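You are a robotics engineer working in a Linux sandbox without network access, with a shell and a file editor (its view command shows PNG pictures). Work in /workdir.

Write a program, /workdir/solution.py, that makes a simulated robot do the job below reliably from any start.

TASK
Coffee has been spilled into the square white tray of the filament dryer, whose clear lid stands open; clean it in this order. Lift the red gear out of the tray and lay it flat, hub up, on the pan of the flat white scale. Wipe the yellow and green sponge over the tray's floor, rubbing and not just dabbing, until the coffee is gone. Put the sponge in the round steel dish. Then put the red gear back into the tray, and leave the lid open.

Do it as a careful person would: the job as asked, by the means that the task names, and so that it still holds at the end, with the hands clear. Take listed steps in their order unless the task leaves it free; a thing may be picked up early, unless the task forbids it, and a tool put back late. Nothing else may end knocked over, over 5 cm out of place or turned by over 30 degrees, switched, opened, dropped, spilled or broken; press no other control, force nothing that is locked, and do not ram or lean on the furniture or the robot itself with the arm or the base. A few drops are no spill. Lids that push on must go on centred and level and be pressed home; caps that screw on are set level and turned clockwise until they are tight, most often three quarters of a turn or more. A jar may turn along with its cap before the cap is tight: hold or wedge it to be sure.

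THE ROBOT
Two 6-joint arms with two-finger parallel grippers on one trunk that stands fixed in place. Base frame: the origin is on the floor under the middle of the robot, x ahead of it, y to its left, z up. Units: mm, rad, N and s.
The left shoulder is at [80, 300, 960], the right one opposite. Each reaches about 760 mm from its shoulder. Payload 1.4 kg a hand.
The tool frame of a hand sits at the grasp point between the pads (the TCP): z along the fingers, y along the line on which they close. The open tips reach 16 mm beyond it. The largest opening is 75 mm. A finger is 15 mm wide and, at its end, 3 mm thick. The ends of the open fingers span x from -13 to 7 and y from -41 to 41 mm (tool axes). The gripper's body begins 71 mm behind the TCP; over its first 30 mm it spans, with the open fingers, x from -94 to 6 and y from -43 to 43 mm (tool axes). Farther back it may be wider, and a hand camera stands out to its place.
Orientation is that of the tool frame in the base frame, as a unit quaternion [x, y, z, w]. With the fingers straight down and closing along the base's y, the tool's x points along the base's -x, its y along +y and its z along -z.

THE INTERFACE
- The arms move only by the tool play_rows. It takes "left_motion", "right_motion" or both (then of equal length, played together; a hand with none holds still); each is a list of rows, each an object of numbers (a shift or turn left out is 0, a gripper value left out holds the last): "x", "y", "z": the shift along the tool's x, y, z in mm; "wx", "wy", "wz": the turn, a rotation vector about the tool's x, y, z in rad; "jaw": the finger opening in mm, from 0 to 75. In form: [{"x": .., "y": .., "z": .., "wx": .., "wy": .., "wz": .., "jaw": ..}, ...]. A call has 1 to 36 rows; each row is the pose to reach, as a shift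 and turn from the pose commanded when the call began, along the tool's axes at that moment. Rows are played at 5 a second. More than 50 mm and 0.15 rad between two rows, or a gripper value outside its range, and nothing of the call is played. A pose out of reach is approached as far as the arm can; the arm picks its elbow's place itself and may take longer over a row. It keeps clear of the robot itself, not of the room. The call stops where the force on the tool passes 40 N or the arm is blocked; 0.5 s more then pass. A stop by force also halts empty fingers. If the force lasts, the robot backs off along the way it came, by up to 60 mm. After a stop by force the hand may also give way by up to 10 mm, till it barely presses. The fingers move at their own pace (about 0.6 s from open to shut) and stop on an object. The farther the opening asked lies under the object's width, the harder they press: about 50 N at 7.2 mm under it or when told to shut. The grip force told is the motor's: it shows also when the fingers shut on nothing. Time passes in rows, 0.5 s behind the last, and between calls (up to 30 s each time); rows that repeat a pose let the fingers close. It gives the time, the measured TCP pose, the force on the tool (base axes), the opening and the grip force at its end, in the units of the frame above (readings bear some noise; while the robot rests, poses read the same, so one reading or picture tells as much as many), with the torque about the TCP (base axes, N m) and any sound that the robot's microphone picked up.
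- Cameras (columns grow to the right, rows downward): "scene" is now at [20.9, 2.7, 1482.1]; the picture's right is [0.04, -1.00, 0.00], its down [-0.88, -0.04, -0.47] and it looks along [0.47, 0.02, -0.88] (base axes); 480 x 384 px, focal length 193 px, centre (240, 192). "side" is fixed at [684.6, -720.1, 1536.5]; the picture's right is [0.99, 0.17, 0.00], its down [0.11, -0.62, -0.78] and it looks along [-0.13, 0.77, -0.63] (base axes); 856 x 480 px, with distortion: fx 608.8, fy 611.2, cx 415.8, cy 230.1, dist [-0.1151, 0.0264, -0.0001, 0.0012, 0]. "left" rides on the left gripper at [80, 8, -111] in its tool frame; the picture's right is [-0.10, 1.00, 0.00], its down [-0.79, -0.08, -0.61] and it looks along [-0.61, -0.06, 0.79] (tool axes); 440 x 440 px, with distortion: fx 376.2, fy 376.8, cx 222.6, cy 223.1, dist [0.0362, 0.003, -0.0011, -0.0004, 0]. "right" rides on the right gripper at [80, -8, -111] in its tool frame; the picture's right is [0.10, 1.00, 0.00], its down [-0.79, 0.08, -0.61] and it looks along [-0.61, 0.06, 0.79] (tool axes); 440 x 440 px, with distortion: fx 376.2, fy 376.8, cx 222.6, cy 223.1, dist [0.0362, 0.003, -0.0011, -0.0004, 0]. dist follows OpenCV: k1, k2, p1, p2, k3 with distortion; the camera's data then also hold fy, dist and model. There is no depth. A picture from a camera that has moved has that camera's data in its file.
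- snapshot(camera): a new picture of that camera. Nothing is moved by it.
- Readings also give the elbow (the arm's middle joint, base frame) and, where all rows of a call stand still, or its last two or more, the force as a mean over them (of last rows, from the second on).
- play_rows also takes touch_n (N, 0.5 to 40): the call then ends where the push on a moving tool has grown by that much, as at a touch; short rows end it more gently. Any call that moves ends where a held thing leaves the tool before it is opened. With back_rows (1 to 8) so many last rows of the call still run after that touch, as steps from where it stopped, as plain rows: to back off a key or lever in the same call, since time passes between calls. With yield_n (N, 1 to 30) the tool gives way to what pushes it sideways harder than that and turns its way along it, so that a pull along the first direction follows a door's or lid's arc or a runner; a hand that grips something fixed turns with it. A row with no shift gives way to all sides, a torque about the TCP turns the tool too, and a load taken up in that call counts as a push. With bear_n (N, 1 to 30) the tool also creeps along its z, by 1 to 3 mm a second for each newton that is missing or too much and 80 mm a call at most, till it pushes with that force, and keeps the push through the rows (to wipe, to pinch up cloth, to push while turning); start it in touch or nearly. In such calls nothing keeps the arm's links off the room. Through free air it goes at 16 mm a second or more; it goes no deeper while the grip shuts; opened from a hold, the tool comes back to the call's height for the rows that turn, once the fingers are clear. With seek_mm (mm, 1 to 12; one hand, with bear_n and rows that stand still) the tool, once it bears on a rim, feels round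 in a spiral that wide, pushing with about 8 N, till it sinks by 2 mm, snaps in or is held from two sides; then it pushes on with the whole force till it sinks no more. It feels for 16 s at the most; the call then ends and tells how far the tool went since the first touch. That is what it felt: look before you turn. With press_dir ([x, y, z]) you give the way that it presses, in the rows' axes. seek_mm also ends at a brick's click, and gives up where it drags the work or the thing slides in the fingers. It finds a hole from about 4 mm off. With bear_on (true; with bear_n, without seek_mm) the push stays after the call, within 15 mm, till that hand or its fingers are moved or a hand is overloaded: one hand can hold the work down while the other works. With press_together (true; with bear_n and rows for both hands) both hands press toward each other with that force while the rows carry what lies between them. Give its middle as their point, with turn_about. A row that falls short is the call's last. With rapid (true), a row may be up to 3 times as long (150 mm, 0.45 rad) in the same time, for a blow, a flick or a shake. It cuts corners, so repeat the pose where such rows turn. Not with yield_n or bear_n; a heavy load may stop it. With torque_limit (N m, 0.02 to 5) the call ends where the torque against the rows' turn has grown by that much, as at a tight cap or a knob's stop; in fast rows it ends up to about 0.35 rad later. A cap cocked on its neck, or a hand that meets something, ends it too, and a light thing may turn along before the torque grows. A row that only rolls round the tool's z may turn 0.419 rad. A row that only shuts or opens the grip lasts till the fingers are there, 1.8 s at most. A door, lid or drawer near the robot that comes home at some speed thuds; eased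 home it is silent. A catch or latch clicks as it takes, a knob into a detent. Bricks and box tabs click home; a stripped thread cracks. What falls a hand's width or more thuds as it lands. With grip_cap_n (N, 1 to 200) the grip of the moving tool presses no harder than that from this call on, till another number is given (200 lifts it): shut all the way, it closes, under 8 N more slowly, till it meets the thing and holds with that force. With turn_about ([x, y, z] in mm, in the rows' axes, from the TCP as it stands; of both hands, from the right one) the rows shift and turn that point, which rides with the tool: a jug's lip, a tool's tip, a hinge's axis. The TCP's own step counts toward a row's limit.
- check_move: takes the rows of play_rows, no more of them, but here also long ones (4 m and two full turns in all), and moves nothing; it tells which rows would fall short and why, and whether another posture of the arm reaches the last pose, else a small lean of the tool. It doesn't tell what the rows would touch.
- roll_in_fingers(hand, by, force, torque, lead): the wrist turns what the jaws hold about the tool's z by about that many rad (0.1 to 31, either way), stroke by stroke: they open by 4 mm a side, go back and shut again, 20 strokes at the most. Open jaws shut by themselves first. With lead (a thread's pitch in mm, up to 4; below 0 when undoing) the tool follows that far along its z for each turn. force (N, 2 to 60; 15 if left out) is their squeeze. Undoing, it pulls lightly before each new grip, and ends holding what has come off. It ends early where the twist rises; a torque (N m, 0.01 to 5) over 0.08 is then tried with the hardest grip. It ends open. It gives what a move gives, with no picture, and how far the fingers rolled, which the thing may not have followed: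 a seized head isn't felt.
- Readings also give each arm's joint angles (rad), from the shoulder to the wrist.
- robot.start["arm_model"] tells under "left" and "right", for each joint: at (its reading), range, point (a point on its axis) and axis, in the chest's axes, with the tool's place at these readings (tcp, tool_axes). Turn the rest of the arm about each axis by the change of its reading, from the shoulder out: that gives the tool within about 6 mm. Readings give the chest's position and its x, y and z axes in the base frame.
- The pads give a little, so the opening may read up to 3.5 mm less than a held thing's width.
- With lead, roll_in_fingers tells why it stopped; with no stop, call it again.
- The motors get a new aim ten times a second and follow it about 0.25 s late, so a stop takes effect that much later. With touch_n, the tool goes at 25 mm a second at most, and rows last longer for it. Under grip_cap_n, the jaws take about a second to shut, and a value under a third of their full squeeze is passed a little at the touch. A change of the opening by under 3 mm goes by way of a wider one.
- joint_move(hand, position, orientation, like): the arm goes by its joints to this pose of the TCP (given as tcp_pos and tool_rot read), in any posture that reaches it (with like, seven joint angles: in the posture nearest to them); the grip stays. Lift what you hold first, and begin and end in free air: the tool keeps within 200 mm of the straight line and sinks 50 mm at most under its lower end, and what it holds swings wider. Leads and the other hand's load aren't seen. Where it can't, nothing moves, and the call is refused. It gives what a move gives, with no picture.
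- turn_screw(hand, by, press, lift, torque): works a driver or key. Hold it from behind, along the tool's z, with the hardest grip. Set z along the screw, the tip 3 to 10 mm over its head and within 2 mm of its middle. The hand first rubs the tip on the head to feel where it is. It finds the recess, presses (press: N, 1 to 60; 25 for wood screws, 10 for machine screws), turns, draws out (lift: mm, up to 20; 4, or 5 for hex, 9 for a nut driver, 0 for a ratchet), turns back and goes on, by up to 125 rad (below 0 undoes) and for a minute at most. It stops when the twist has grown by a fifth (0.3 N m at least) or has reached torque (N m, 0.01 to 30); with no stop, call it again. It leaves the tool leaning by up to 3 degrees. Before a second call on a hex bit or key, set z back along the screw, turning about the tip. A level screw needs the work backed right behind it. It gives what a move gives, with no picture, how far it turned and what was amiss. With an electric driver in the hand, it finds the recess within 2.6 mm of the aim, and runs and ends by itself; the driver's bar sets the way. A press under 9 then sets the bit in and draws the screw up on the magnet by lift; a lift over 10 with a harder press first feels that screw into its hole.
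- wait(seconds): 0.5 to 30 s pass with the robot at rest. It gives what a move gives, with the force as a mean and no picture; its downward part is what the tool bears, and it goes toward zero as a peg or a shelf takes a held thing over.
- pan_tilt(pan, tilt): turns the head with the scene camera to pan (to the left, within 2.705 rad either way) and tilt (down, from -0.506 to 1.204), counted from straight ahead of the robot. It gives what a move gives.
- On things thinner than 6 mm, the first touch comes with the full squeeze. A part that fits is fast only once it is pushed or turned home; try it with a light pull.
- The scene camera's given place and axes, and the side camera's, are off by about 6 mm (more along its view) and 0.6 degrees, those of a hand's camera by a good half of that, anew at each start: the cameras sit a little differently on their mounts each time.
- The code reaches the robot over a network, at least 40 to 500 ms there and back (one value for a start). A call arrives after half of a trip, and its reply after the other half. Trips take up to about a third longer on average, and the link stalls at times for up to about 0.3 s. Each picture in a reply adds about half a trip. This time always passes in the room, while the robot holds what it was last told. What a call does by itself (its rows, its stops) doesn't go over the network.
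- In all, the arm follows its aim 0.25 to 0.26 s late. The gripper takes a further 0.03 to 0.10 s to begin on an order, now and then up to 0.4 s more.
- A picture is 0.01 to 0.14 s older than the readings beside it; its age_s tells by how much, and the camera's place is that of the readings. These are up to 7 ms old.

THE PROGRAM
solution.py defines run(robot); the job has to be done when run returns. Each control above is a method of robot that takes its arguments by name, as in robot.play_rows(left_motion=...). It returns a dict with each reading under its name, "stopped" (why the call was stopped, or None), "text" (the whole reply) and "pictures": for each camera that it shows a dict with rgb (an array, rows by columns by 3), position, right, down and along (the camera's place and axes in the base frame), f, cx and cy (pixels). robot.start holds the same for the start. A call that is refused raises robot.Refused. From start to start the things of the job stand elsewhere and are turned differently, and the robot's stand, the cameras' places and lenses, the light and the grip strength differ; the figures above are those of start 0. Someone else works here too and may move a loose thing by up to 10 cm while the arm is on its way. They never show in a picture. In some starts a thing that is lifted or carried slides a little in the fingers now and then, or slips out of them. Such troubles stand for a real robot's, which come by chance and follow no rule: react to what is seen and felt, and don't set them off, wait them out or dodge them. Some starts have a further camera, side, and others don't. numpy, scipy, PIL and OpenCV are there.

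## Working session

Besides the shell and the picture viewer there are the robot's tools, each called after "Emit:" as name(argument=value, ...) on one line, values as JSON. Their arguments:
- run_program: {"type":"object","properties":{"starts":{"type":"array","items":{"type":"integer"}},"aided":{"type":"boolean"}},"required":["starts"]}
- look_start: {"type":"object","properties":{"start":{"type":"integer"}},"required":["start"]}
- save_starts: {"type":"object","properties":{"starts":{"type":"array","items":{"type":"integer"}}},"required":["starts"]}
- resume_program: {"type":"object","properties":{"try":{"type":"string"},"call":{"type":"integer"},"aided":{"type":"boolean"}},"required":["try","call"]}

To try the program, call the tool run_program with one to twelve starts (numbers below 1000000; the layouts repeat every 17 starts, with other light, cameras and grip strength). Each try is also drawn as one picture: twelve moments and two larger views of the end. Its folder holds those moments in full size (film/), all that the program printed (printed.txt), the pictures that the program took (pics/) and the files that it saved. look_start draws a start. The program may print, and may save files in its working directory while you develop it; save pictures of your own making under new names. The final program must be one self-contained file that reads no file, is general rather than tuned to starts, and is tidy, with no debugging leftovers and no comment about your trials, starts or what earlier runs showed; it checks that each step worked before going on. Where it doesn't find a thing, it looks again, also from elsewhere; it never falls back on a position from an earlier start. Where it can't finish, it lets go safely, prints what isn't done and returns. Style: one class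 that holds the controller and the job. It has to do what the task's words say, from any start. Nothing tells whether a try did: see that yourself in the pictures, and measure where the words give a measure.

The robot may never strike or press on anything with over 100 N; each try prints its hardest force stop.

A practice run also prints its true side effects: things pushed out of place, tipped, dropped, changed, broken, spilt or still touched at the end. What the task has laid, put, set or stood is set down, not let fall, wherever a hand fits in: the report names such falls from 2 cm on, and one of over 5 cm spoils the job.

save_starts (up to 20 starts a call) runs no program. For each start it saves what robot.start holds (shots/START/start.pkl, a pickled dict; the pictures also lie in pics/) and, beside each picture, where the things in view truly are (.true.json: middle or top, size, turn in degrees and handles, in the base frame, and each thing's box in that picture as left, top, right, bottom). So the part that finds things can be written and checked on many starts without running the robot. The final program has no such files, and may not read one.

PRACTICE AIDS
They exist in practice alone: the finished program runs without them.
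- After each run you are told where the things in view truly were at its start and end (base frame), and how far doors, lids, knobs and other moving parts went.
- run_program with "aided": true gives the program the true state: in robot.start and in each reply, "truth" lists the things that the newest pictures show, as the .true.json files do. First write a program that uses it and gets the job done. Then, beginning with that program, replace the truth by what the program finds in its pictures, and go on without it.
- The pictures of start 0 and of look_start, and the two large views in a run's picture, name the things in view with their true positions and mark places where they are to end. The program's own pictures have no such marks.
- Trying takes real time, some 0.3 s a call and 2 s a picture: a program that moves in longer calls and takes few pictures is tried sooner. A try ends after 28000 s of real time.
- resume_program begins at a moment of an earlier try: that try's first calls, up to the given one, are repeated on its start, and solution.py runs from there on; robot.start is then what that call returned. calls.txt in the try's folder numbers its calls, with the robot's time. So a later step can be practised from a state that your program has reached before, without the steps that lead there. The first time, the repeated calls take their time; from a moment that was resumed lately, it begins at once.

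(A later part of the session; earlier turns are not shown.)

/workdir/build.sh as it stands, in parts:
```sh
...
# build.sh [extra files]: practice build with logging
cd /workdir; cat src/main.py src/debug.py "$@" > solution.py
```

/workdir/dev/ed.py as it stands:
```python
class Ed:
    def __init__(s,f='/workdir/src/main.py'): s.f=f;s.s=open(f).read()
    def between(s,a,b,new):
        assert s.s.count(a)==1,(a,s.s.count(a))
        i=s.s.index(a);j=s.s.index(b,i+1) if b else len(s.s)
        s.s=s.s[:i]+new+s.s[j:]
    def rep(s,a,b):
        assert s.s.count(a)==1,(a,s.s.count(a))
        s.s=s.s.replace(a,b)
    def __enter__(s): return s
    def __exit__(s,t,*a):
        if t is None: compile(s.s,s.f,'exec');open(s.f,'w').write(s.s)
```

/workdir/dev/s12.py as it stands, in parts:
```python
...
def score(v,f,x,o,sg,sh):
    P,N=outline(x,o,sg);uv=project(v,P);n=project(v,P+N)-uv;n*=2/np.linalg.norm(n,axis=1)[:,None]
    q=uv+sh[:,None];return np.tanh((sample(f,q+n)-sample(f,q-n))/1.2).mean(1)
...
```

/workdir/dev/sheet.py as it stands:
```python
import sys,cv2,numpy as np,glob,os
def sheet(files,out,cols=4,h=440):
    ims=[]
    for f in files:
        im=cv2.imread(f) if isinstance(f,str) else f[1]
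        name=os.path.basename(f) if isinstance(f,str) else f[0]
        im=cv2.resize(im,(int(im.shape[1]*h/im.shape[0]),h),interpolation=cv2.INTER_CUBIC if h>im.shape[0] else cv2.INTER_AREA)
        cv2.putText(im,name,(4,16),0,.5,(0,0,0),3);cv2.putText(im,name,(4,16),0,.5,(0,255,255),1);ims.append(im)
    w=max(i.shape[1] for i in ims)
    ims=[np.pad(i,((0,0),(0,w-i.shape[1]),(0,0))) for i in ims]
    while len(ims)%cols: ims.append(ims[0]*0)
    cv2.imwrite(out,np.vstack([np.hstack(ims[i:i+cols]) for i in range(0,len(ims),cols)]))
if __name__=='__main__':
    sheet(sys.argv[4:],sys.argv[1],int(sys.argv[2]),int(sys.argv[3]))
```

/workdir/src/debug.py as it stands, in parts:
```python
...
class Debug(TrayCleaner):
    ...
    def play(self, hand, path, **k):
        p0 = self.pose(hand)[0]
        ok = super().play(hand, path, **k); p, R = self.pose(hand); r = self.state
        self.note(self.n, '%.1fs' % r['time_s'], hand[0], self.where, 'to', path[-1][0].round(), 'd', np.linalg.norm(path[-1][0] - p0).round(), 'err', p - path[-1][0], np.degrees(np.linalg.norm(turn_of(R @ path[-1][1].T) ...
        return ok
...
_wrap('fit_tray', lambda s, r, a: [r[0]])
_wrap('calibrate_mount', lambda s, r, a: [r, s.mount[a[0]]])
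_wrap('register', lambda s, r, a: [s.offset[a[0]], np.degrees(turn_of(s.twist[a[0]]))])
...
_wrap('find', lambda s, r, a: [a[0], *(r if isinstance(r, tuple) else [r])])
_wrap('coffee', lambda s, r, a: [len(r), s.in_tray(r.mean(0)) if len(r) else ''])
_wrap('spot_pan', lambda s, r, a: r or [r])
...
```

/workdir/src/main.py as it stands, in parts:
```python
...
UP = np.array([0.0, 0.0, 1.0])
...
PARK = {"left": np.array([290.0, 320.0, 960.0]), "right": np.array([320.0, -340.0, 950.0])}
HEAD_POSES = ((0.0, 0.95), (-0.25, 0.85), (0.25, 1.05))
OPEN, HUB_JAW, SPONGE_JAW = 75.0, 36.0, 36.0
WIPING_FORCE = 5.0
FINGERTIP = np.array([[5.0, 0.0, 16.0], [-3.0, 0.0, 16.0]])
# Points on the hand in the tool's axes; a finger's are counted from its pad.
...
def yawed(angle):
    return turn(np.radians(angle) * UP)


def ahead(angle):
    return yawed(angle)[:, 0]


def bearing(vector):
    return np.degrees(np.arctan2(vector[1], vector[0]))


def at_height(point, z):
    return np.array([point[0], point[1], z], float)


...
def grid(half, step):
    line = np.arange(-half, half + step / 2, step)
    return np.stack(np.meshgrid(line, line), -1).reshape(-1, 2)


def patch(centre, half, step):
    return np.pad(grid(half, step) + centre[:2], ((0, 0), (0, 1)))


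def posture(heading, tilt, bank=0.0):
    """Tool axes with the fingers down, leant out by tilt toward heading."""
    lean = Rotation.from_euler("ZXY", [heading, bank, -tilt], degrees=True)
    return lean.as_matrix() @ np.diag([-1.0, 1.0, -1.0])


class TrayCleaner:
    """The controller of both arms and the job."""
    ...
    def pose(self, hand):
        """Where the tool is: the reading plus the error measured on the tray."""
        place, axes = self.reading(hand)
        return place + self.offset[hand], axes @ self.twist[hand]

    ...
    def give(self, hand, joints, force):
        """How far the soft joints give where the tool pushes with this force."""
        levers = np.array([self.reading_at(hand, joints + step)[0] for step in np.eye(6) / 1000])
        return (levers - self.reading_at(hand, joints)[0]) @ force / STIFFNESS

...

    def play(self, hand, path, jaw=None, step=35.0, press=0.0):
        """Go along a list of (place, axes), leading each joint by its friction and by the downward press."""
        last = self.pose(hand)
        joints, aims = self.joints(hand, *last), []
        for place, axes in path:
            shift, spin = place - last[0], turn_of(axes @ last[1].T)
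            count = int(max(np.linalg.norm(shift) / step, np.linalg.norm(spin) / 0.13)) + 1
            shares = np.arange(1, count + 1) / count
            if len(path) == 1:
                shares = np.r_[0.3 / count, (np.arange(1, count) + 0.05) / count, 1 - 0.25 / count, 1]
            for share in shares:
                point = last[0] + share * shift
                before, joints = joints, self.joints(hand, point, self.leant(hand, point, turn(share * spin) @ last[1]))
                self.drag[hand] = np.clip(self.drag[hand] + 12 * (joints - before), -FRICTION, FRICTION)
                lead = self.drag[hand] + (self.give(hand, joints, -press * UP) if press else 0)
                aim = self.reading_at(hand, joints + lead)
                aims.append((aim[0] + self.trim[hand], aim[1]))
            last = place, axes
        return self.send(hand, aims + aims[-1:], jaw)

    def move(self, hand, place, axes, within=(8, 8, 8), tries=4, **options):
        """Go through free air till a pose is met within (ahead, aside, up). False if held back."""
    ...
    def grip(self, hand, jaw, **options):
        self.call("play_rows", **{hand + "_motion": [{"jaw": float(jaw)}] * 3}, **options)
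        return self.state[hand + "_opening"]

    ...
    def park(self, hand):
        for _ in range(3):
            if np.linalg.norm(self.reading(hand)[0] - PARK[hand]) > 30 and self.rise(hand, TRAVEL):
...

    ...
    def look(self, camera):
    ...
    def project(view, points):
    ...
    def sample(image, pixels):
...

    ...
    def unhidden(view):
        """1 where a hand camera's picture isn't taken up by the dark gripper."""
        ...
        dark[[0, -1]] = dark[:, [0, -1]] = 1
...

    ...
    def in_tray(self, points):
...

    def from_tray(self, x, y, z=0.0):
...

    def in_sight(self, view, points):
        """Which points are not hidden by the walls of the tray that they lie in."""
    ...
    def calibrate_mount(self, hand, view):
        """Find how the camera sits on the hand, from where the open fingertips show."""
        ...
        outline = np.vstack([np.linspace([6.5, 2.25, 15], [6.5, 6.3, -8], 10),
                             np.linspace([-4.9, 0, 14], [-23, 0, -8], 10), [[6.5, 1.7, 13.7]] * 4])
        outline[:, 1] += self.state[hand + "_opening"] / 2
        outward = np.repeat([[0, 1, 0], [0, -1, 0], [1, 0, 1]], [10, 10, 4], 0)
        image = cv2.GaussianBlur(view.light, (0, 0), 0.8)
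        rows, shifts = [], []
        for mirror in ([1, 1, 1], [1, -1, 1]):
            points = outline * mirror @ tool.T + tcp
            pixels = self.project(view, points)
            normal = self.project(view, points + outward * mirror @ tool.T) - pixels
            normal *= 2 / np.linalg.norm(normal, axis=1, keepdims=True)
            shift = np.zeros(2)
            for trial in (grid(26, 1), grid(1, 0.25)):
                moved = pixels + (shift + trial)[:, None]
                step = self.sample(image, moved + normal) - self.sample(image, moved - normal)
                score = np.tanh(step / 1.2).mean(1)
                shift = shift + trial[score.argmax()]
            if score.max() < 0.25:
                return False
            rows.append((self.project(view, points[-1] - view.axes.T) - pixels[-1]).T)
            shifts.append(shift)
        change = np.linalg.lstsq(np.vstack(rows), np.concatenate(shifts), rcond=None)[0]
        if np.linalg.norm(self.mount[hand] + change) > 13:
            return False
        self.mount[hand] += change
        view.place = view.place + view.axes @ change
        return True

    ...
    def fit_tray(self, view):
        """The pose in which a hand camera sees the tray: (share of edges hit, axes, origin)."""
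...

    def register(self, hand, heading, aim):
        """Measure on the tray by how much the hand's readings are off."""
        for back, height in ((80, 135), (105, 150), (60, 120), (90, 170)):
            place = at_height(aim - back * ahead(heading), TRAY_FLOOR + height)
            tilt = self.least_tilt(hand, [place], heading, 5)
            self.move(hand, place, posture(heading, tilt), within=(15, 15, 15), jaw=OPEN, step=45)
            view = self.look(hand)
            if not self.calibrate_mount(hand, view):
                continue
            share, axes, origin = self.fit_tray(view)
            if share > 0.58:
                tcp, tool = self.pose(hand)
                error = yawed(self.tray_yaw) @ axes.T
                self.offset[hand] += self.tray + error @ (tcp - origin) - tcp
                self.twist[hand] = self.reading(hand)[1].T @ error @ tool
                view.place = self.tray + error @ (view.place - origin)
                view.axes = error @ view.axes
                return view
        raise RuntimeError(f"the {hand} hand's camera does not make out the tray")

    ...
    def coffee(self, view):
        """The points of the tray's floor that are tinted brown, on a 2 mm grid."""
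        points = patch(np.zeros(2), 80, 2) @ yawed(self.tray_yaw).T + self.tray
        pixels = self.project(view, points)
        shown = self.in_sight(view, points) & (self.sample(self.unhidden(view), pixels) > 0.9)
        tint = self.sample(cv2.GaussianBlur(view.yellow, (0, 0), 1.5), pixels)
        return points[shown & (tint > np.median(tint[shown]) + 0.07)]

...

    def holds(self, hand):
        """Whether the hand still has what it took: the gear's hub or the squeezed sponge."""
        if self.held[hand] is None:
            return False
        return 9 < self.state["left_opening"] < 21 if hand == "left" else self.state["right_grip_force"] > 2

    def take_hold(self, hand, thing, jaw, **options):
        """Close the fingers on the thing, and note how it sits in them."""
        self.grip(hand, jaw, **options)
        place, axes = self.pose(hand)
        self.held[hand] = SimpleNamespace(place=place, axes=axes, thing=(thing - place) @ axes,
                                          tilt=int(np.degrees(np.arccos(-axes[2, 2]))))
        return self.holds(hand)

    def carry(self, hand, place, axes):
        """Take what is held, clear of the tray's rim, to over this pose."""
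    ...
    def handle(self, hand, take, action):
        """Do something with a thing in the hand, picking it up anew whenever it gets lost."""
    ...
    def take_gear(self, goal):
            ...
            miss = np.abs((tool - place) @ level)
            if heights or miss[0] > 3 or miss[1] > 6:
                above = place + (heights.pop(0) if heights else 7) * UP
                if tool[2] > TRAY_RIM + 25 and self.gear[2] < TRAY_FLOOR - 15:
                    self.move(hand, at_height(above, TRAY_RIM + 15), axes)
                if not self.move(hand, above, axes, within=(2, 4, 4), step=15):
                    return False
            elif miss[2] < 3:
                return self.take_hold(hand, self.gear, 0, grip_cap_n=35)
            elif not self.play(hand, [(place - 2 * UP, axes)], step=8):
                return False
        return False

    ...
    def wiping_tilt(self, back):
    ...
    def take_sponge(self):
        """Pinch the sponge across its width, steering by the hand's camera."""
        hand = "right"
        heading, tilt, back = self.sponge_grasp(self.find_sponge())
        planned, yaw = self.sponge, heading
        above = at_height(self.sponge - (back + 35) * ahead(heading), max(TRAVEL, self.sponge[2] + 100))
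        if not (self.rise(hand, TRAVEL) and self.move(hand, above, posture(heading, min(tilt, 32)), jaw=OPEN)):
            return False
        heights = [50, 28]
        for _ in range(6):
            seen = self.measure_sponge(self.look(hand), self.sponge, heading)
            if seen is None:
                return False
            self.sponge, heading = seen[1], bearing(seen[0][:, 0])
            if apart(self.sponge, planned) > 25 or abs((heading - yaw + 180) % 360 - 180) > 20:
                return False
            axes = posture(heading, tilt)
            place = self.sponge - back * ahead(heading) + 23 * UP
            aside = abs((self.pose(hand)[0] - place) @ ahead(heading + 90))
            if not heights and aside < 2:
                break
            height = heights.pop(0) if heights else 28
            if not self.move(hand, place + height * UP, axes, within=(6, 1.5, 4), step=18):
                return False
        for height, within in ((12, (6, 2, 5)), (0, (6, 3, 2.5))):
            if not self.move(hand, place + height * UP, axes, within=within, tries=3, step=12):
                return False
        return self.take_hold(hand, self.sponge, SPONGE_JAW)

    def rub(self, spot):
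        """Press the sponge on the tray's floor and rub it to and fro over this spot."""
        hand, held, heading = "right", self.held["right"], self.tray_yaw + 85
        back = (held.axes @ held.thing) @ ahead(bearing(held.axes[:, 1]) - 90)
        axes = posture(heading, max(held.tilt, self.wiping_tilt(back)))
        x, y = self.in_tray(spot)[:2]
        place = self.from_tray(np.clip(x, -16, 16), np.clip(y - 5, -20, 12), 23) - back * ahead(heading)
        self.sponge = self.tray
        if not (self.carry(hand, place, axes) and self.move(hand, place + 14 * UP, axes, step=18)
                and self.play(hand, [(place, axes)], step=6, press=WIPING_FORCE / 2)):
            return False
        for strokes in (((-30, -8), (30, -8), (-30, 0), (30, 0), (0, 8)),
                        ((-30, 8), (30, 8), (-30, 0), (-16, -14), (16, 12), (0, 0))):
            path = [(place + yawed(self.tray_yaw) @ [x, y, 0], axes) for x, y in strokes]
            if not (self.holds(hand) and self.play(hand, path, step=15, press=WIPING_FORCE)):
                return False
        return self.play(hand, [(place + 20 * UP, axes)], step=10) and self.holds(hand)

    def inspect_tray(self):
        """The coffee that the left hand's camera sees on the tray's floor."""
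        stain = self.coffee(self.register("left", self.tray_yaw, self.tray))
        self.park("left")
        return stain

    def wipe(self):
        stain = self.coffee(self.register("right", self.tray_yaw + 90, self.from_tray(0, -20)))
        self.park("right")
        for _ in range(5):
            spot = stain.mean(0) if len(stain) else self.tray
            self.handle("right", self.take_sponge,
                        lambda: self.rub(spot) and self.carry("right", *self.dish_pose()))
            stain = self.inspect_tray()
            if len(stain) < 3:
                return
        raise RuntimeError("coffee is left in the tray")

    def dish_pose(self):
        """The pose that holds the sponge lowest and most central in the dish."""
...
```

Emit:
resume_program(try="runs/009_start308", call=51, aided=true)

```text
start 308: the program ran to its end; ended at 118 s after 42 calls; force stops 0; side effects: none; picture: runs/010_start308/film.png
truly, at the start (base frame, mm): printed gear middle [495.0, 134.0, 818.0], turned -45.0 degrees; parts scale pan top [320.0, 186.0, 778.0], turned -45.0 degrees; sponge middle [503.0, -204.0, 776.0]; marble dish middle [653.0, -118.0, 781.0], turned -150.0 degrees; dryer chamber top [495.0, 71.0, 809.0], turned -45.0 degrees; printer stop key middle [473.0, 388.0, 790.0], slid to -0.0 (shut 0.0, open 2.0); print key middle [448.0, 413.0, 790.0], slid to -0.0 (shut 0.0, open 2.0); printed bearing block middle [325.0, 382.0, 771.0], turned -45.0 degrees; parts scale middle [308.0, 173.0, 769.0], turned -45.0 degrees; build plate middle [453.0, 523.0, 847.0], turned -45.0 degrees; bed carriage middle [453.0, 523.0, 836.0], slid to 0.0 (shut 0.0, open 130.0); filament dryer lid middle [597.0, 172.0, 940.0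], turned to 105.0 degrees (shut 0.0, open 105.0); filament dryer middle [495.0, 71.0, 802.0], turned -45.0 degrees; filament printer middle [518.0, 557.0, 943.0], turned -45.0 degrees; lower guide tube middle [640.0, 486.0, 898.0]; print head cable middle [526.0, 492.0, 1094.0]
truly, at the end (base frame, mm): printed gear middle [322.0, 182.0, 787.0], turned -44.0 degrees; parts scale pan top [320.0, 186.0, 778.0], turned -45.0 degrees; sponge middle [510.0, -202.0, 776.0]; marble dish middle [653.0, -118.0, 781.0], turned -150.0 degrees; dryer chamber top [495.0, 71.0, 809.0], turned -45.0 degrees; printed bearing block middle [325.0, 382.0, 771.0], turned -45.0 degrees; parts scale middle [308.0, 173.0, 769.0], turned -45.0 degrees; print key middle [448.0, 413.0, 790.0], slid to -0.0 (shut 0.0, open 2.0); printer stop key middle [473.0, 388.0, 790.0], slid to -0.0 (shut 0.0, open 2.0); filament dryer middle [495.0, 71.0, 802.0], turned -45.0 degrees; build plate middle [453.0, 523.0, 847.0], turned -45.0 degrees; bed carriage middle [453.0, 523.0, 836.0], slid to 0.0 (shut 0.0, open 130.0); filament spool middle [180.0, 534.0, 782.0], turned -25.0 degrees; turntable switch middle [705.0, 5.0, 781.0], turned to -12.0 degrees (shut -12.0, open 12.0); print head cable middle [526.0, 492.0, 1094.0]; print head middle [495.0, 566.0, 1017.0], slid to 0.0 (shut -60.0, open 60.0)
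truly, parts that move: printer stop key slides from 0 (shut) to 2 (open) mm: -0 at the start, -0 to -0 on the way, -0 at the end; print key slides from 0 (shut) to 2 (open) mm: -0 at the start, -0 to -0 on the way, -0 at the end; bed carriage slides from 0 (shut) to 130 (open) mm: 0 at the start, 0 to 0 on the way, 0 at the end; filament dryer lid turns from 0 (shut) to 105 (open) degrees: 105 at the start, 105 to 105 on the way, 105 at the end; print head slides from -60 (shut) to 60 (open) mm: 0 at the start, 0 to 0 on the way, 0 at the end; turntable switch turns from -12 (shut) to 12 (open) degrees: -12 at the start, -12 to -12 on the way, -12 at the end; turntable plate turns from 0 (shut) to 360 (open) degrees: 0 at the start, 0 to 0 on the way, 0 at the end; top drawer unit drawer slides from 0 (shut) to 455 (open) mm: 0 at the start, 0 to 0 on the way, 0 at the end
52 {} grip 54.8/4.0!  55.2/3.9!  55.0/3.1! up 50.0/4.8! down 49.5/5.6
46 {} grip 48.6/8.9!  43.3/7.3!  49.4/4.4! up 43.4/6.7! down 47.5/6.0!
41 {} grip 44.1/8.1!  44.2/5.6!  40.9/15.1! up 45.1/5.1! down 40.5/6.6
36 {} grip 37.6/16.2!  39.8/7.0!  39.6/7.3! up 40.1/6.7! down 33.9/9.5
0 {'grip_cap_n': 6} grip 57.2/4.2  57.2/4.0  57.2/3.7 up 54.1/4.5 down 54.1/4.5
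0 {'grip_cap_n': 9} grip 51.9/5.4  51.9/5.9  51.9/5.8 up 48.7/5.2 down 48.7/6.7
```

```bash
cd /workdir; cat > dev/off.py <<'E'
import sys;sys.path[:0]=['/workdir/dev','/workdir/src']
from main import *
import pickle
from geo import pics
np.set_printoptions(precision=1,suppress=True,linewidth=200)
def offline(run,state=True):
    L=pickle.load(open(f'{run}/log.pkl','rb'))
    c=TrayCleaner(SimpleNamespace(start=L[0][1]))
    if state:
        st=pickle.load(open(f'{run}/state.pkl','rb'));c.__dict__.update(st)
    return c,L
def views(c,L,cam,tag=''):
    for t,r in L[1:]:
        if 'left_tcp_pos' in r: c.state=r
        if cam in r.get('pictures',{}) and 'left_tcp_pos' not in r and tag in t:
            c.call=lambda *a,r=r,**k:r
            v=c.look(cam);v.rgb=r['pictures'][cam]['rgb'];yield t,v
E
python3 - <<'E'
import sys;sys.path[:0]=['dev']
from off import *
import inspect,main,textwrap
src=textwrap.dedent(inspect.getsource(TrayCleaner.calibrate_mount)).replace("        if score.max() < 0.25:","        print('  shift',shift,round(score.max(),2),end='')\n        if score.max() < 0:").replace("    if np.linalg.norm(self.mount","    print('  change',change);return\n    if np.linalg.norm(self.mount")
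exec(src,main.__dict__)
import glob
for run in sorted(glob.glob('runs/009_*')):
  c,L=offline(run)
  for h in ('left','right'):
    c.mount[h][:]=0
    for k,(t,v) in enumerate(views(c,L,h,'register')):
        if k<(4 if '312' in run else 1): print(run[-3:],h,end='');main.calibrate_mount(c,h,v)
E
```

```text
306 left  shift [ 11.5 -13. ] 0.28  shift [ -1.  -11.8] 0.54  change [-1.9  3.6  8.6]
306 right  shift [-11.    1.8] 0.29  shift [-5.  2.] 0.39  change [ 3.  -0.2 -4.4]
308 left  shift [-0.5 -6.2] 0.5  shift [-7.2 -4.5] 0.56  change [1.5 1.4 4.8]
308 right  shift [3.2 2. ] 0.54  shift [-7.8  0.8] 0.6  change [ 0.8 -1.5  7.6]
309 left  shift [-4.5  8.5] 0.37  shift [1.  8.5] 0.6  change [ 0.6 -2.8 -3.7]
309 right  shift [-1.8 -6.8] 0.53  shift [-5.  -7.8] 0.52  change [1.3 2.5 2.2]
312 left  shift [-2.  11.5] 0.48  shift [ 7.5 10.2] 0.47  change [-1.1 -3.3 -6.6]
312 right  shift [19.8  7.2] 0.15  shift [-5.2 -2.5] 0.37  change [-2.8 -3.2 18.1]
312 right  shift [ 6.5 -1.5] 0.24  shift [-5.8 -3.5] 0.44  change [-0.2 -0.1  8.7]
312 right  shift [ 4.5 -2.2] 0.18  shift [-5.2 -3.8] 0.4  change [0.1 0.3 6.8]
312 right  shift [ 4.5 -2.2] 0.22  shift [-15.2   7. ] 0.36  change [ 2.  -2.6 13. ]
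322 left  shift [-6.  -3.8] 0.37  shift [-4.  -5.8] 0.51  change [ 1.9  2.  -1.4]
322 right  shift [-10.8   1.8] 0.26  shift [-15.   2.] 0.34  change [ 4.9 -1.1  2.6]
```

```bash
cd /workdir; python3 - <<'E'
import sys;sys.path.insert(0,'dev')
from ed import Ed
with Ed() as e:
    e.between('    def calibrate_mount(','    @staticmethod\n    def tray_edges','''    def calibrate_mount(self, view):
        """Find how the camera sits on the hand, from where the open fingertips show against all backdrops."""
        hand = view.camera
        self.backdrops[hand].append(cv2.GaussianBlur(view.light, (0, 0), 0.8))
        image = np.mean(self.backdrops[hand], 0)
        tcp, tool = self.pose(hand)
        outline = np.vstack([np.linspace([6.5, 2.25, 15], [6.5, 6.3, -8], 10),
                             np.linspace([-4.9, 0, 14], [-23, 0, -8], 10), [[6.5, 1.7, 13.7]] * 4])
        outline[:, 1] += self.state[hand + "_opening"] / 2
        outward = np.repeat([[0, 1, 0], [0, -1, 0], [1, 0, 1]], [10, 10, 4], 0)
        points, outward = (np.vstack([part, part * [1, -1, 1]]) @ tool.T for part in (outline, outward))
        points += tcp
        normal = self.project(view, points + outward) - self.project(view, points)
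        normal *= 2 / np.linalg.norm(normal, axis=1, keepdims=True)
        mount = np.zeros(3)
        for half, step, deep in ((9, 0.5, np.arange(-13.5, 14, 1.5)), (0.6, 0.15, np.arange(-1.5, 1.6, 0.5))):
            trials = mount + np.array([[x, y, z] for x, y in grid(half, step) for z in deep])
            pixels = self.project(view, points - ((trials - self.mount[hand]) @ view.axes.T)[:, None])
            rise = self.sample(image, pixels + normal) - self.sample(image, pixels - normal)
            mount = trials[np.argmax(np.tanh(rise / 1.2).mean(1) - 0.0003 * (trials ** 2).sum(1))]
        view.place = view.place + view.axes @ (mount - self.mount[hand])
        self.mount[hand] = mount

''')
    e.rep('''            if not self.calibrate_mount(hand, view):
                continue
''','''            self.calibrate_mount(view)
''')
    e.rep('''        self.head = None
''','''        self.backdrops = {hand: [] for hand in PARK}
        self.head = None
''')
    e.rep('''        for hand in PARK:
            self.park(hand)
        self.tray, self''','''        for hand in PARK:
            self.grip(hand, OPEN)
            self.calibrate_mount(self.look(hand))
            self.park(hand)
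            self.calibrate_mount(self.look(hand))
        self.tray, self''')
E
python3 - <<'E'
import sys;sys.path[:0]=['dev']
from off import *
import glob,time
for run in sorted(glob.glob('runs/009_*')+glob.glob('runs/007_*')):
  c,L=offline(run)
  for h in ('left','right'):
    old=c.mount[h].copy();c.mount[h]=np.zeros(3);c.backdrops={h:[]};c.state=L[0][1];c.call=lambda *a,**k:L[0][1]
    t0=time.process_time();c.calibrate_mount(c.look(h));t0=time.process_time()-t0;o=f'{run[-3:]} {h:5} old {old} start {c.mount[h]}'
    for k,(t,v) in enumerate(views(c,L,h,'register')):
        if k<2: c.calibrate_mount(v);o+=f' +{c.mount[h]}'
    print(o,round(t0,2))
E
```

```text
201 left  old [ 0.9 -3.8 -6.8] start [ 1.2 -3.7 -6.5] +[ 0.9 -3.5 -7.5] 0.64
201 right old [0. 0. 0.] start [-2.1 -3.3 -3.5] 0.26
202 left  old [1.  0.5 7. ] start [0.7 1.  6. ] +[0.9 0.4 6.5] +[1.2 1.  7. ] 0.33
202 right old [-1.2  1.8 -5.7] start [-0.8  2.2 -6. ] +[-1.3  2.  -6. ] 0.34
203 left  old [-0.3  0.9 -5.1] start [-0.1  1.4 -5.5] +[-0.3  1.  -5.5] 0.41
203 right old [0. 0. 0.] start [-0.3 -0.6  0. ] 0.27
210 left  old [4.4 4.9 4.2] start [4.  5.5 5.5] +[4.2 4.5 5. ] 0.37
210 right old [0. 0. 0.] start [ 5.7  1.8 -6. ] 0.52
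306 left  old [-1.8  3.3  8.7] start [-2.3  4.   8. ] +[-1.6  3.   8.5] +[-1.3  3.2  9. ] 0.31
306 right old [ 3.  -0.2 -4.4] start [ 3.4 -0.5 -4. ] +[ 3.2 -0.3 -4. ] 0.25
308 left  old [1.5 1.4 4.8] start [1.3 1.2 4.5] +[1.4 1.2 4.5] 0.28
308 right old [ 0.8 -1.5  7.6] start [ 0.5 -1.5  7.5] +[ 0.9 -1.5  7.5] 0.54
309 left  old [ 0.7 -2.7 -3.5] start [ 0.4 -2.2 -3.5] +[ 0.5 -2.5 -4. ] +[ 0.9 -2.8 -3. ] 0.33
309 right old [1.3 2.5 2.2] start [2.7 2.2 1.5] +[1.4 2.4 2. ] 0.27
312 left  old [-1.1 -3.3 -6.6] start [-0.8 -1.6 -7.5] +[-1.  -2.1 -8.5] 0.29
312 right old [0. 0. 0.] start [-0.3  0.   7. ] +[ 0.  -0.2  7. ] +[0.  0.  7.5] 0.32
322 left  old [ 1.8  2.3 -1.6] start [ 1.5  2.5 -1.5] +[ 2.   1.9 -1. ] +[ 1.7  2.  -1. ] 0.33
322 right old [ 4.9 -1.1  2.6] start [ 4.8 -0.8  3. ] +[ 4.5 -1.1  3. ] 0.52
```

```bash
cd /workdir; python3 - <<'E'
import sys;sys.path.insert(0,'dev')
from ed import Ed
with Ed() as e:
    e.rep('OPEN, HUB_JAW, SPONGE_JAW = 75.0, 36.0, 36.0\nWIPING_FORCE = 5.0\n','OPEN, HUB_JAW = 75.0, 36.0\nHUB_GRIP, SPONGE_GRIP, WIPING_FORCE = 35.0, 11.0, 5.0\n')
    e.between('    def holds(','        place, axes = self.pose(hand)\n        self.held','''    def holds(self, hand):
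        """Whether the hand still has what it took: the gear's hub or the squeezed sponge."""
        least, most = (9, 21) if hand == "left" else (15, 66)
        return self.held[hand] is not None and least < self.state[hand + "_opening"] < most

    def take_hold(self, hand, thing, force):
        """Close the fingers on the thing, and note how it sits in them."""
        self.grip(hand, 0, grip_cap_n=force)
''')
    e.rep('self.take_hold(hand, self.gear, 0, grip_cap_n=35)','self.take_hold(hand, self.gear, HUB_GRIP)')
    e.rep('self.take_hold(hand, self.sponge, SPONGE_JAW)','self.take_hold(hand, self.sponge, SPONGE_GRIP)')
    e.rep('''press=0.0):
        """Go along a list of (place, axes), leading each joint by its friction and by the downward press."""''','''push=None):
        """Go along a list of (place, axes), leading each joint by its friction and by what the tool is to push."""''')
    e.rep("(self.give(hand, joints, -press * UP) if press else 0)","(0 if push is None else self.give(hand, joints, push))")
    e.between('    def rub(','    def inspect_tray','''    @staticmethod
    def strokes(stain):
        """Places for the sponge's middle in the tray: to and fro along x, in lanes that cover the stain."""
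        (x0, y0), (x1, y1) = stain[:, :2].min(0), stain[:, :2].max(0)
        x, y = np.clip([(x0 + x1) / 2, (y0 + y1) / 2], [-32, -24], [32, 24])
        left, right = np.clip([min(x0 + 4, x - 22), max(x1 - 4, x + 22)], -54, 54)
        near, far = np.clip([min(y0 + 16, y - 10), max(y1 - 16, y + 10)], -34, 34)
        return [(side, lane) for lane in np.linspace(far, near, int((far - near) / 17) + 2)
                for side in (left, right)]

    def rub(self, stain):
        """Press the sponge on the tray's floor and rub it to and fro over the stain."""
        hand, held, heading = "right", self.held["right"], self.tray_yaw + 85
        back = (held.axes @ held.thing) @ ahead(bearing(held.axes[:, 1]) - 90)
        axes = posture(heading, max(held.tilt, self.wiping_tilt(back)))
        places = [self.from_tray(x, y, 23) - back * ahead(heading) for x, y in self.strokes(stain)]
        place = (np.mean(places, 0) + self.from_tray(0, 0, 23) - back * ahead(heading)) / 2
        self.sponge = self.tray
        if not (self.carry(hand, place, axes) and self.move(hand, place + 14 * UP, axes, step=18)):
            return False
        if not self.play(hand, [(place, axes)], step=6, push=-WIPING_FORCE / 2 * UP):
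            return False
        for goal in places + [places[-2], place]:
            way = at_height(goal - self.pose(hand)[0], 0)
            push = WIPING_FORCE * (0.2 * way / max(np.linalg.norm(way), 10) - UP)
            if not (self.holds(hand) and self.play(hand, [(goal, axes)], step=22, push=push)):
                return False
        return self.play(hand, [(place + 20 * UP, axes)], step=10) and self.holds(hand)

''')
    e.between('        for _ in range(5):\n            spot','            stain = self.inspect_tray()','''        if not len(stain):
            stain = patch(np.zeros(2), 50, 50)
        for _ in range(5):
            self.handle("right", self.take_sponge,
                        lambda: self.rub(stain) and self.carry("right", *self.dish_pose()))
''')
    e.between('        """The points of the tray\'s floor that','        pixels = self.project(view, points)\n        shown = self.in_sight','''        """The points of the tray's floor that are tinted brown, on a 2 mm grid in the tray's axes."""
        points = patch(np.zeros(2), 80, 2) @ yawed(self.tray_yaw).T + self.tray
''')
    e.rep("return points[shown & (tint > np.median(tint[shown]) + 0.07)]","return self.in_tray(points[shown & (tint > np.median(tint[shown]) + 0.07)])")
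with Ed('src/debug.py') as e:
    e.rep("[len(r), s.in_tray(r.mean(0)) if len(r) else '']","[len(r), *([r.min(0)[:2], r.max(0)[:2]] if len(r) else [])]")
    e.rep("[r, s.mount[a[0]]]","[s.mount[a[0].camera]]")
E
python3 - <<'E'
import sys;sys.path[:0]=['dev']
from off import *
from sheet import sheet
import glob
S=[]
for run in sorted(glob.glob('runs/009_*')+['runs/007_start202']):
  c,L=offline(run)
  for h in ('right','left'):
    for k,(t,v) in enumerate(views(c,L,h,'register<wipe' if h=='right' else 'inspect')):
        sh,R,o=c.fit_tray(v);E=yawed(c.tray_yaw)@R.T;v.place=c.tray+E@(v.place-o);v.axes=E@v.axes
        st=c.coffee(v)
        P=patch(np.zeros(2),90,1)@yawed(c.tray_yaw).T+c.tray;px=c.project(v,P)
        im=c.sample(np.float32(v.rgb[:,:,::-1]),px).reshape(181,181,3)[::-1].astype(np.uint8).copy()
        tint=c.sample(cv2.GaussianBlur(v.yellow,(0,0),1.5),px);sh=c.in_sight(v,P)&(c.sample(c.unhidden(v),px)>.9)
        t2=np.clip((tint-np.median(tint[sh]))*1280+128,0,255)*sh;t2=cv2.cvtColor(t2.reshape(181,181)[::-1].astype(np.uint8),cv2.COLOR_GRAY2BGR)
        for x,y,_ in st: t2[int(round(90-y)),int(round(x+90))]=(0,0,255)
        if k<2:S.append((f'{run[-3:]} {h} {len(st)}',np.hstack([im,t2])))
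sheet(S,'v/a.png',4,181)
E
```

```text
(no output)
```

View /workdir/v/a.png

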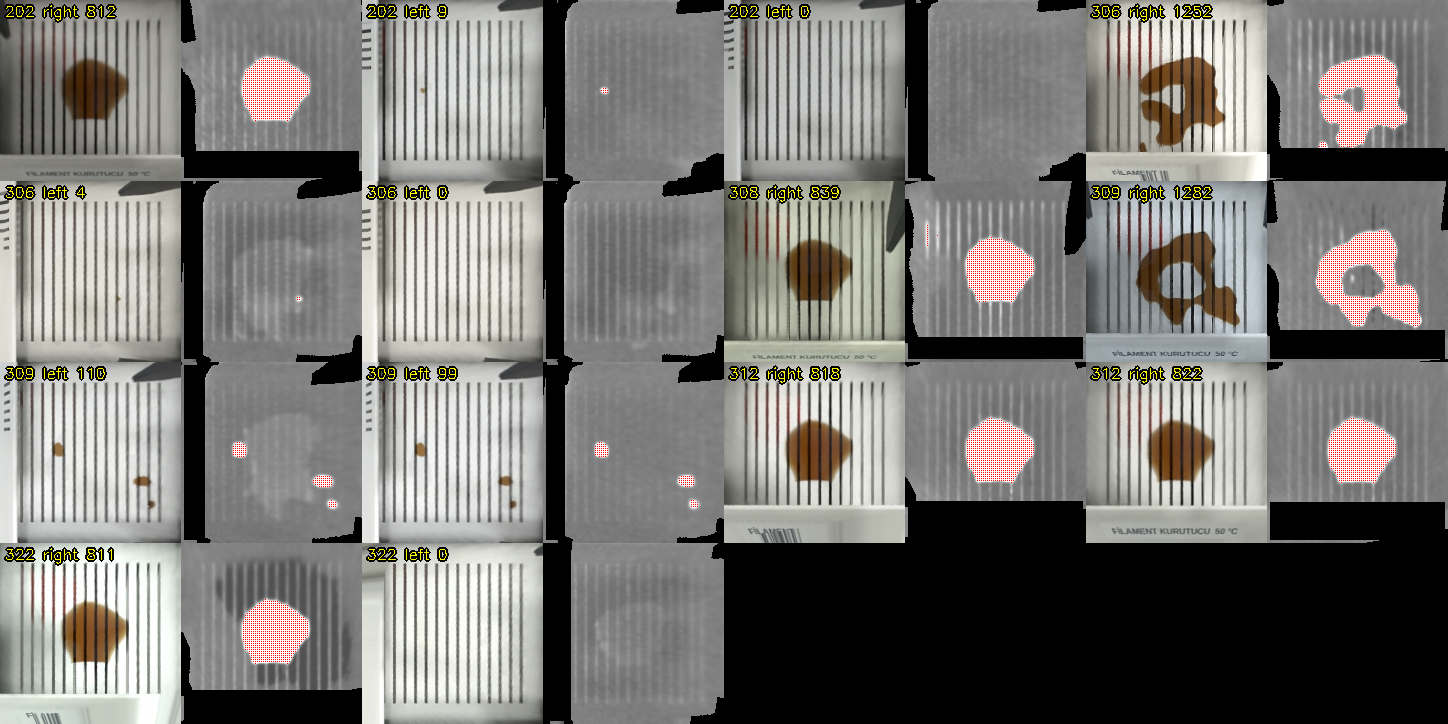

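```bash
cd /workdir; ls; wc src/main.py src/debug.py; cat build.sh; cat src/debug.py; cat src/e4.py; ls runs
```

```text
build.sh
dev
pics
runs
shots
solution.py
src
start0
v
 1056  6403 53551 src/main.py
   54   412  3626 src/debug.py
 1110  6815 57177 total
#!/bin/sh
# build.sh [extra files]: practice build with logging
cd /workdir; cat src/main.py src/debug.py "$@" > solution.py


import pickle as _pickle, traceback as _tb, sys as _sys
class Debug(TrayCleaner):
    def __init__(self, robot):
        self.lines = []; self.log = [('start', robot.start)]; self.n = 0; self.truth = {}
        super().__init__(robot)
    def note(self, *a):
        self.lines.append(' '.join(np.array2string(np.asarray(x), precision=1, suppress_small=True, separator=',').replace(' ', '') if isinstance(x, (np.ndarray, list, tuple)) else ('%.2f' % x if isinstance(x, (float, np.floating)) else str(x)) for x in a))
    def call(self, name, **k):
        r = super().call(name, **k); self.n += 1
        f = _sys._getframe(1); st = []
        while f and f.f_code.co_name not in ('run', 'job'):
            if f.f_code.co_name not in st and f.f_code.co_name not in ('call', 'send', 'handle', 'play', 'move', 'look', 'f', '<lambda>', 'overview'): st.append(f.f_code.co_name)
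            f = f.f_back
        self.where = '<'.join(st[:2])
        self.log.append((f'{self.n} {self.where}', {a: b for a, b in r.items() if a != 'text' or r.get('stopped') or 'bear_n' in k}))
        for t in r.get('truth') or []: self.truth[t['name']] = t
        if name == 'snapshot': self.note(self.n, 'snap', k['camera'], self.where)
        return r
    def play(self, hand, path, **k):
        p0 = self.pose(hand)[0]
        ok = super().play(hand, path, **k); p, R = self.pose(hand); r = self.state
        self.note(self.n, '%.1fs' % r['time_s'], hand[0], self.where, 'to', path[-1][0].round(), 'd', np.linalg.norm(path[-1][0] - p0).round(), 'err', p - path[-1][0], np.degrees(np.linalg.norm(turn_of(R @ path[-1][1].T))).round(1), 'F', r[hand + '_ft_force'], 'jaw', r[hand + '_opening'], r[hand + '_grip_force'], 'bend', self.joints(hand, p, R)[2], (r['stopped'] or '')[:75])
        return ok
    def set_down(self, hand, *a):
        self.look(hand); ok = super().set_down(hand, *a); self.look(hand); self.look('scene'); self.note('    set_down', ok, 'rest', self.pose(hand)[0][2] - a[0][2]); return ok
    def save(self):
        open('log.txt', 'w').write('\n'.join(self.lines) + '\n')
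        _pickle.dump(self.log, open('log.pkl', 'wb'))
        _pickle.dump({k: v for k, v in self.__dict__.items() if k not in ('robot', 'state', 'log', 'lines')}, open('state.pkl', 'wb'))
def _wrap(name, show):
    base = getattr(TrayCleaner, name)
    def f(self, *a, **k):
        r = base(self, *a, **k); self.note('   ', name, *show(self, r, a)); return r
    setattr(Debug, name, f)
_wrap('fit_tray', lambda s, r, a: [r[0]])
_wrap('calibrate_mount', lambda s, r, a: [s.mount[a[0].camera]])
_wrap('register', lambda s, r, a: [s.offset[a[0]], np.degrees(turn_of(s.twist[a[0]]))])
_wrap('fit_outline', lambda s, r, a: [r[1], np.degrees(turn_of(r[0])), r[2], 'tool', (r[1] - s.pose(a[0].camera)[0]) @ s.pose(a[0].camera)[1]])
_wrap('grip', lambda s, r, a: [s.n, a[1], r, s.state[a[0] + '_grip_force'], s.pose(a[0])[0], (s.state['stopped'] or '')[:75]])
_wrap('find', lambda s, r, a: [a[0], *(r if isinstance(r, tuple) else [r])])
_wrap('coffee', lambda s, r, a: [len(r), *([r.min(0)[:2], r.max(0)[:2]] if len(r) else [])])
_wrap('spot_pan', lambda s, r, a: r or [r])
_wrap('spot_dish', lambda s, r, a: [r])
_wrap('best_pose', lambda s, r, a: [None] if r is None else [r[0], r[1], 'head', bearing(r[2][:, 1]) - 90, 'tilt', np.degrees(np.arccos(-r[2][2, 2])), 'gap', s.clearance(r[1], r[2], a[2]), 'bend', s.ease(a[0], r[1], r[2]), *r[3:]])
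def run(robot):
    c = Debug(robot)
    try:
        if 'experiment' in globals(): experiment(c)
        else: c.job()
    except Exception:
        print(_tb.format_exc()[-900:])
    finally: c.save()

def resume(c, run):
    st=_pickle.load(open(f'/workdir/runs/{run}/state.pkl','rb'))
    for k in ('aim','drag','trim','n','truth'): st.pop(k)
    c.__dict__.update(st)
def experiment(c):
    resume(c,'009_start308');h='right';p,R=c.pose(h)
    def show(t):
        s=c.state;return '%s %.1f/%.1f%s'%(t,s['right_opening'],s['right_grip_force'],'!' if s['stopped'] else '')
    for jaw,opt in ((52,{}),(46,{}),(41,{}),(36,{}),(0,dict(grip_cap_n=6)),(0,dict(grip_cap_n=9))):
        o=[f'{jaw} {opt}']
        c.grip(h,jaw,**opt);o.append(show('grip'))
        for k in range(2): c.call('play_rows',right_motion=[{'z':0.}]*2);o.append(show(''))
        c.play(h,[(p+25*UP,R)],step=15);o.append(show('up'));c.look(h)
        c.play(h,[(p,R)],step=15);o.append(show('down'))
        c.grip(h,75)
        print(' '.join(o))
002_start0
003_start101
003_start102
003_start103
003_start104
003_start105
003_start106
003_start107
003_start108
003_start109
003_start110
003_start111
003_start112
004_start0
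005_start0
006_start0
007_start201
007_start202
007_start203
007_start210
008_start201
008_start203
008_start210
009_start306
009_start308
009_start309
009_start312
009_start322
010_start308
```

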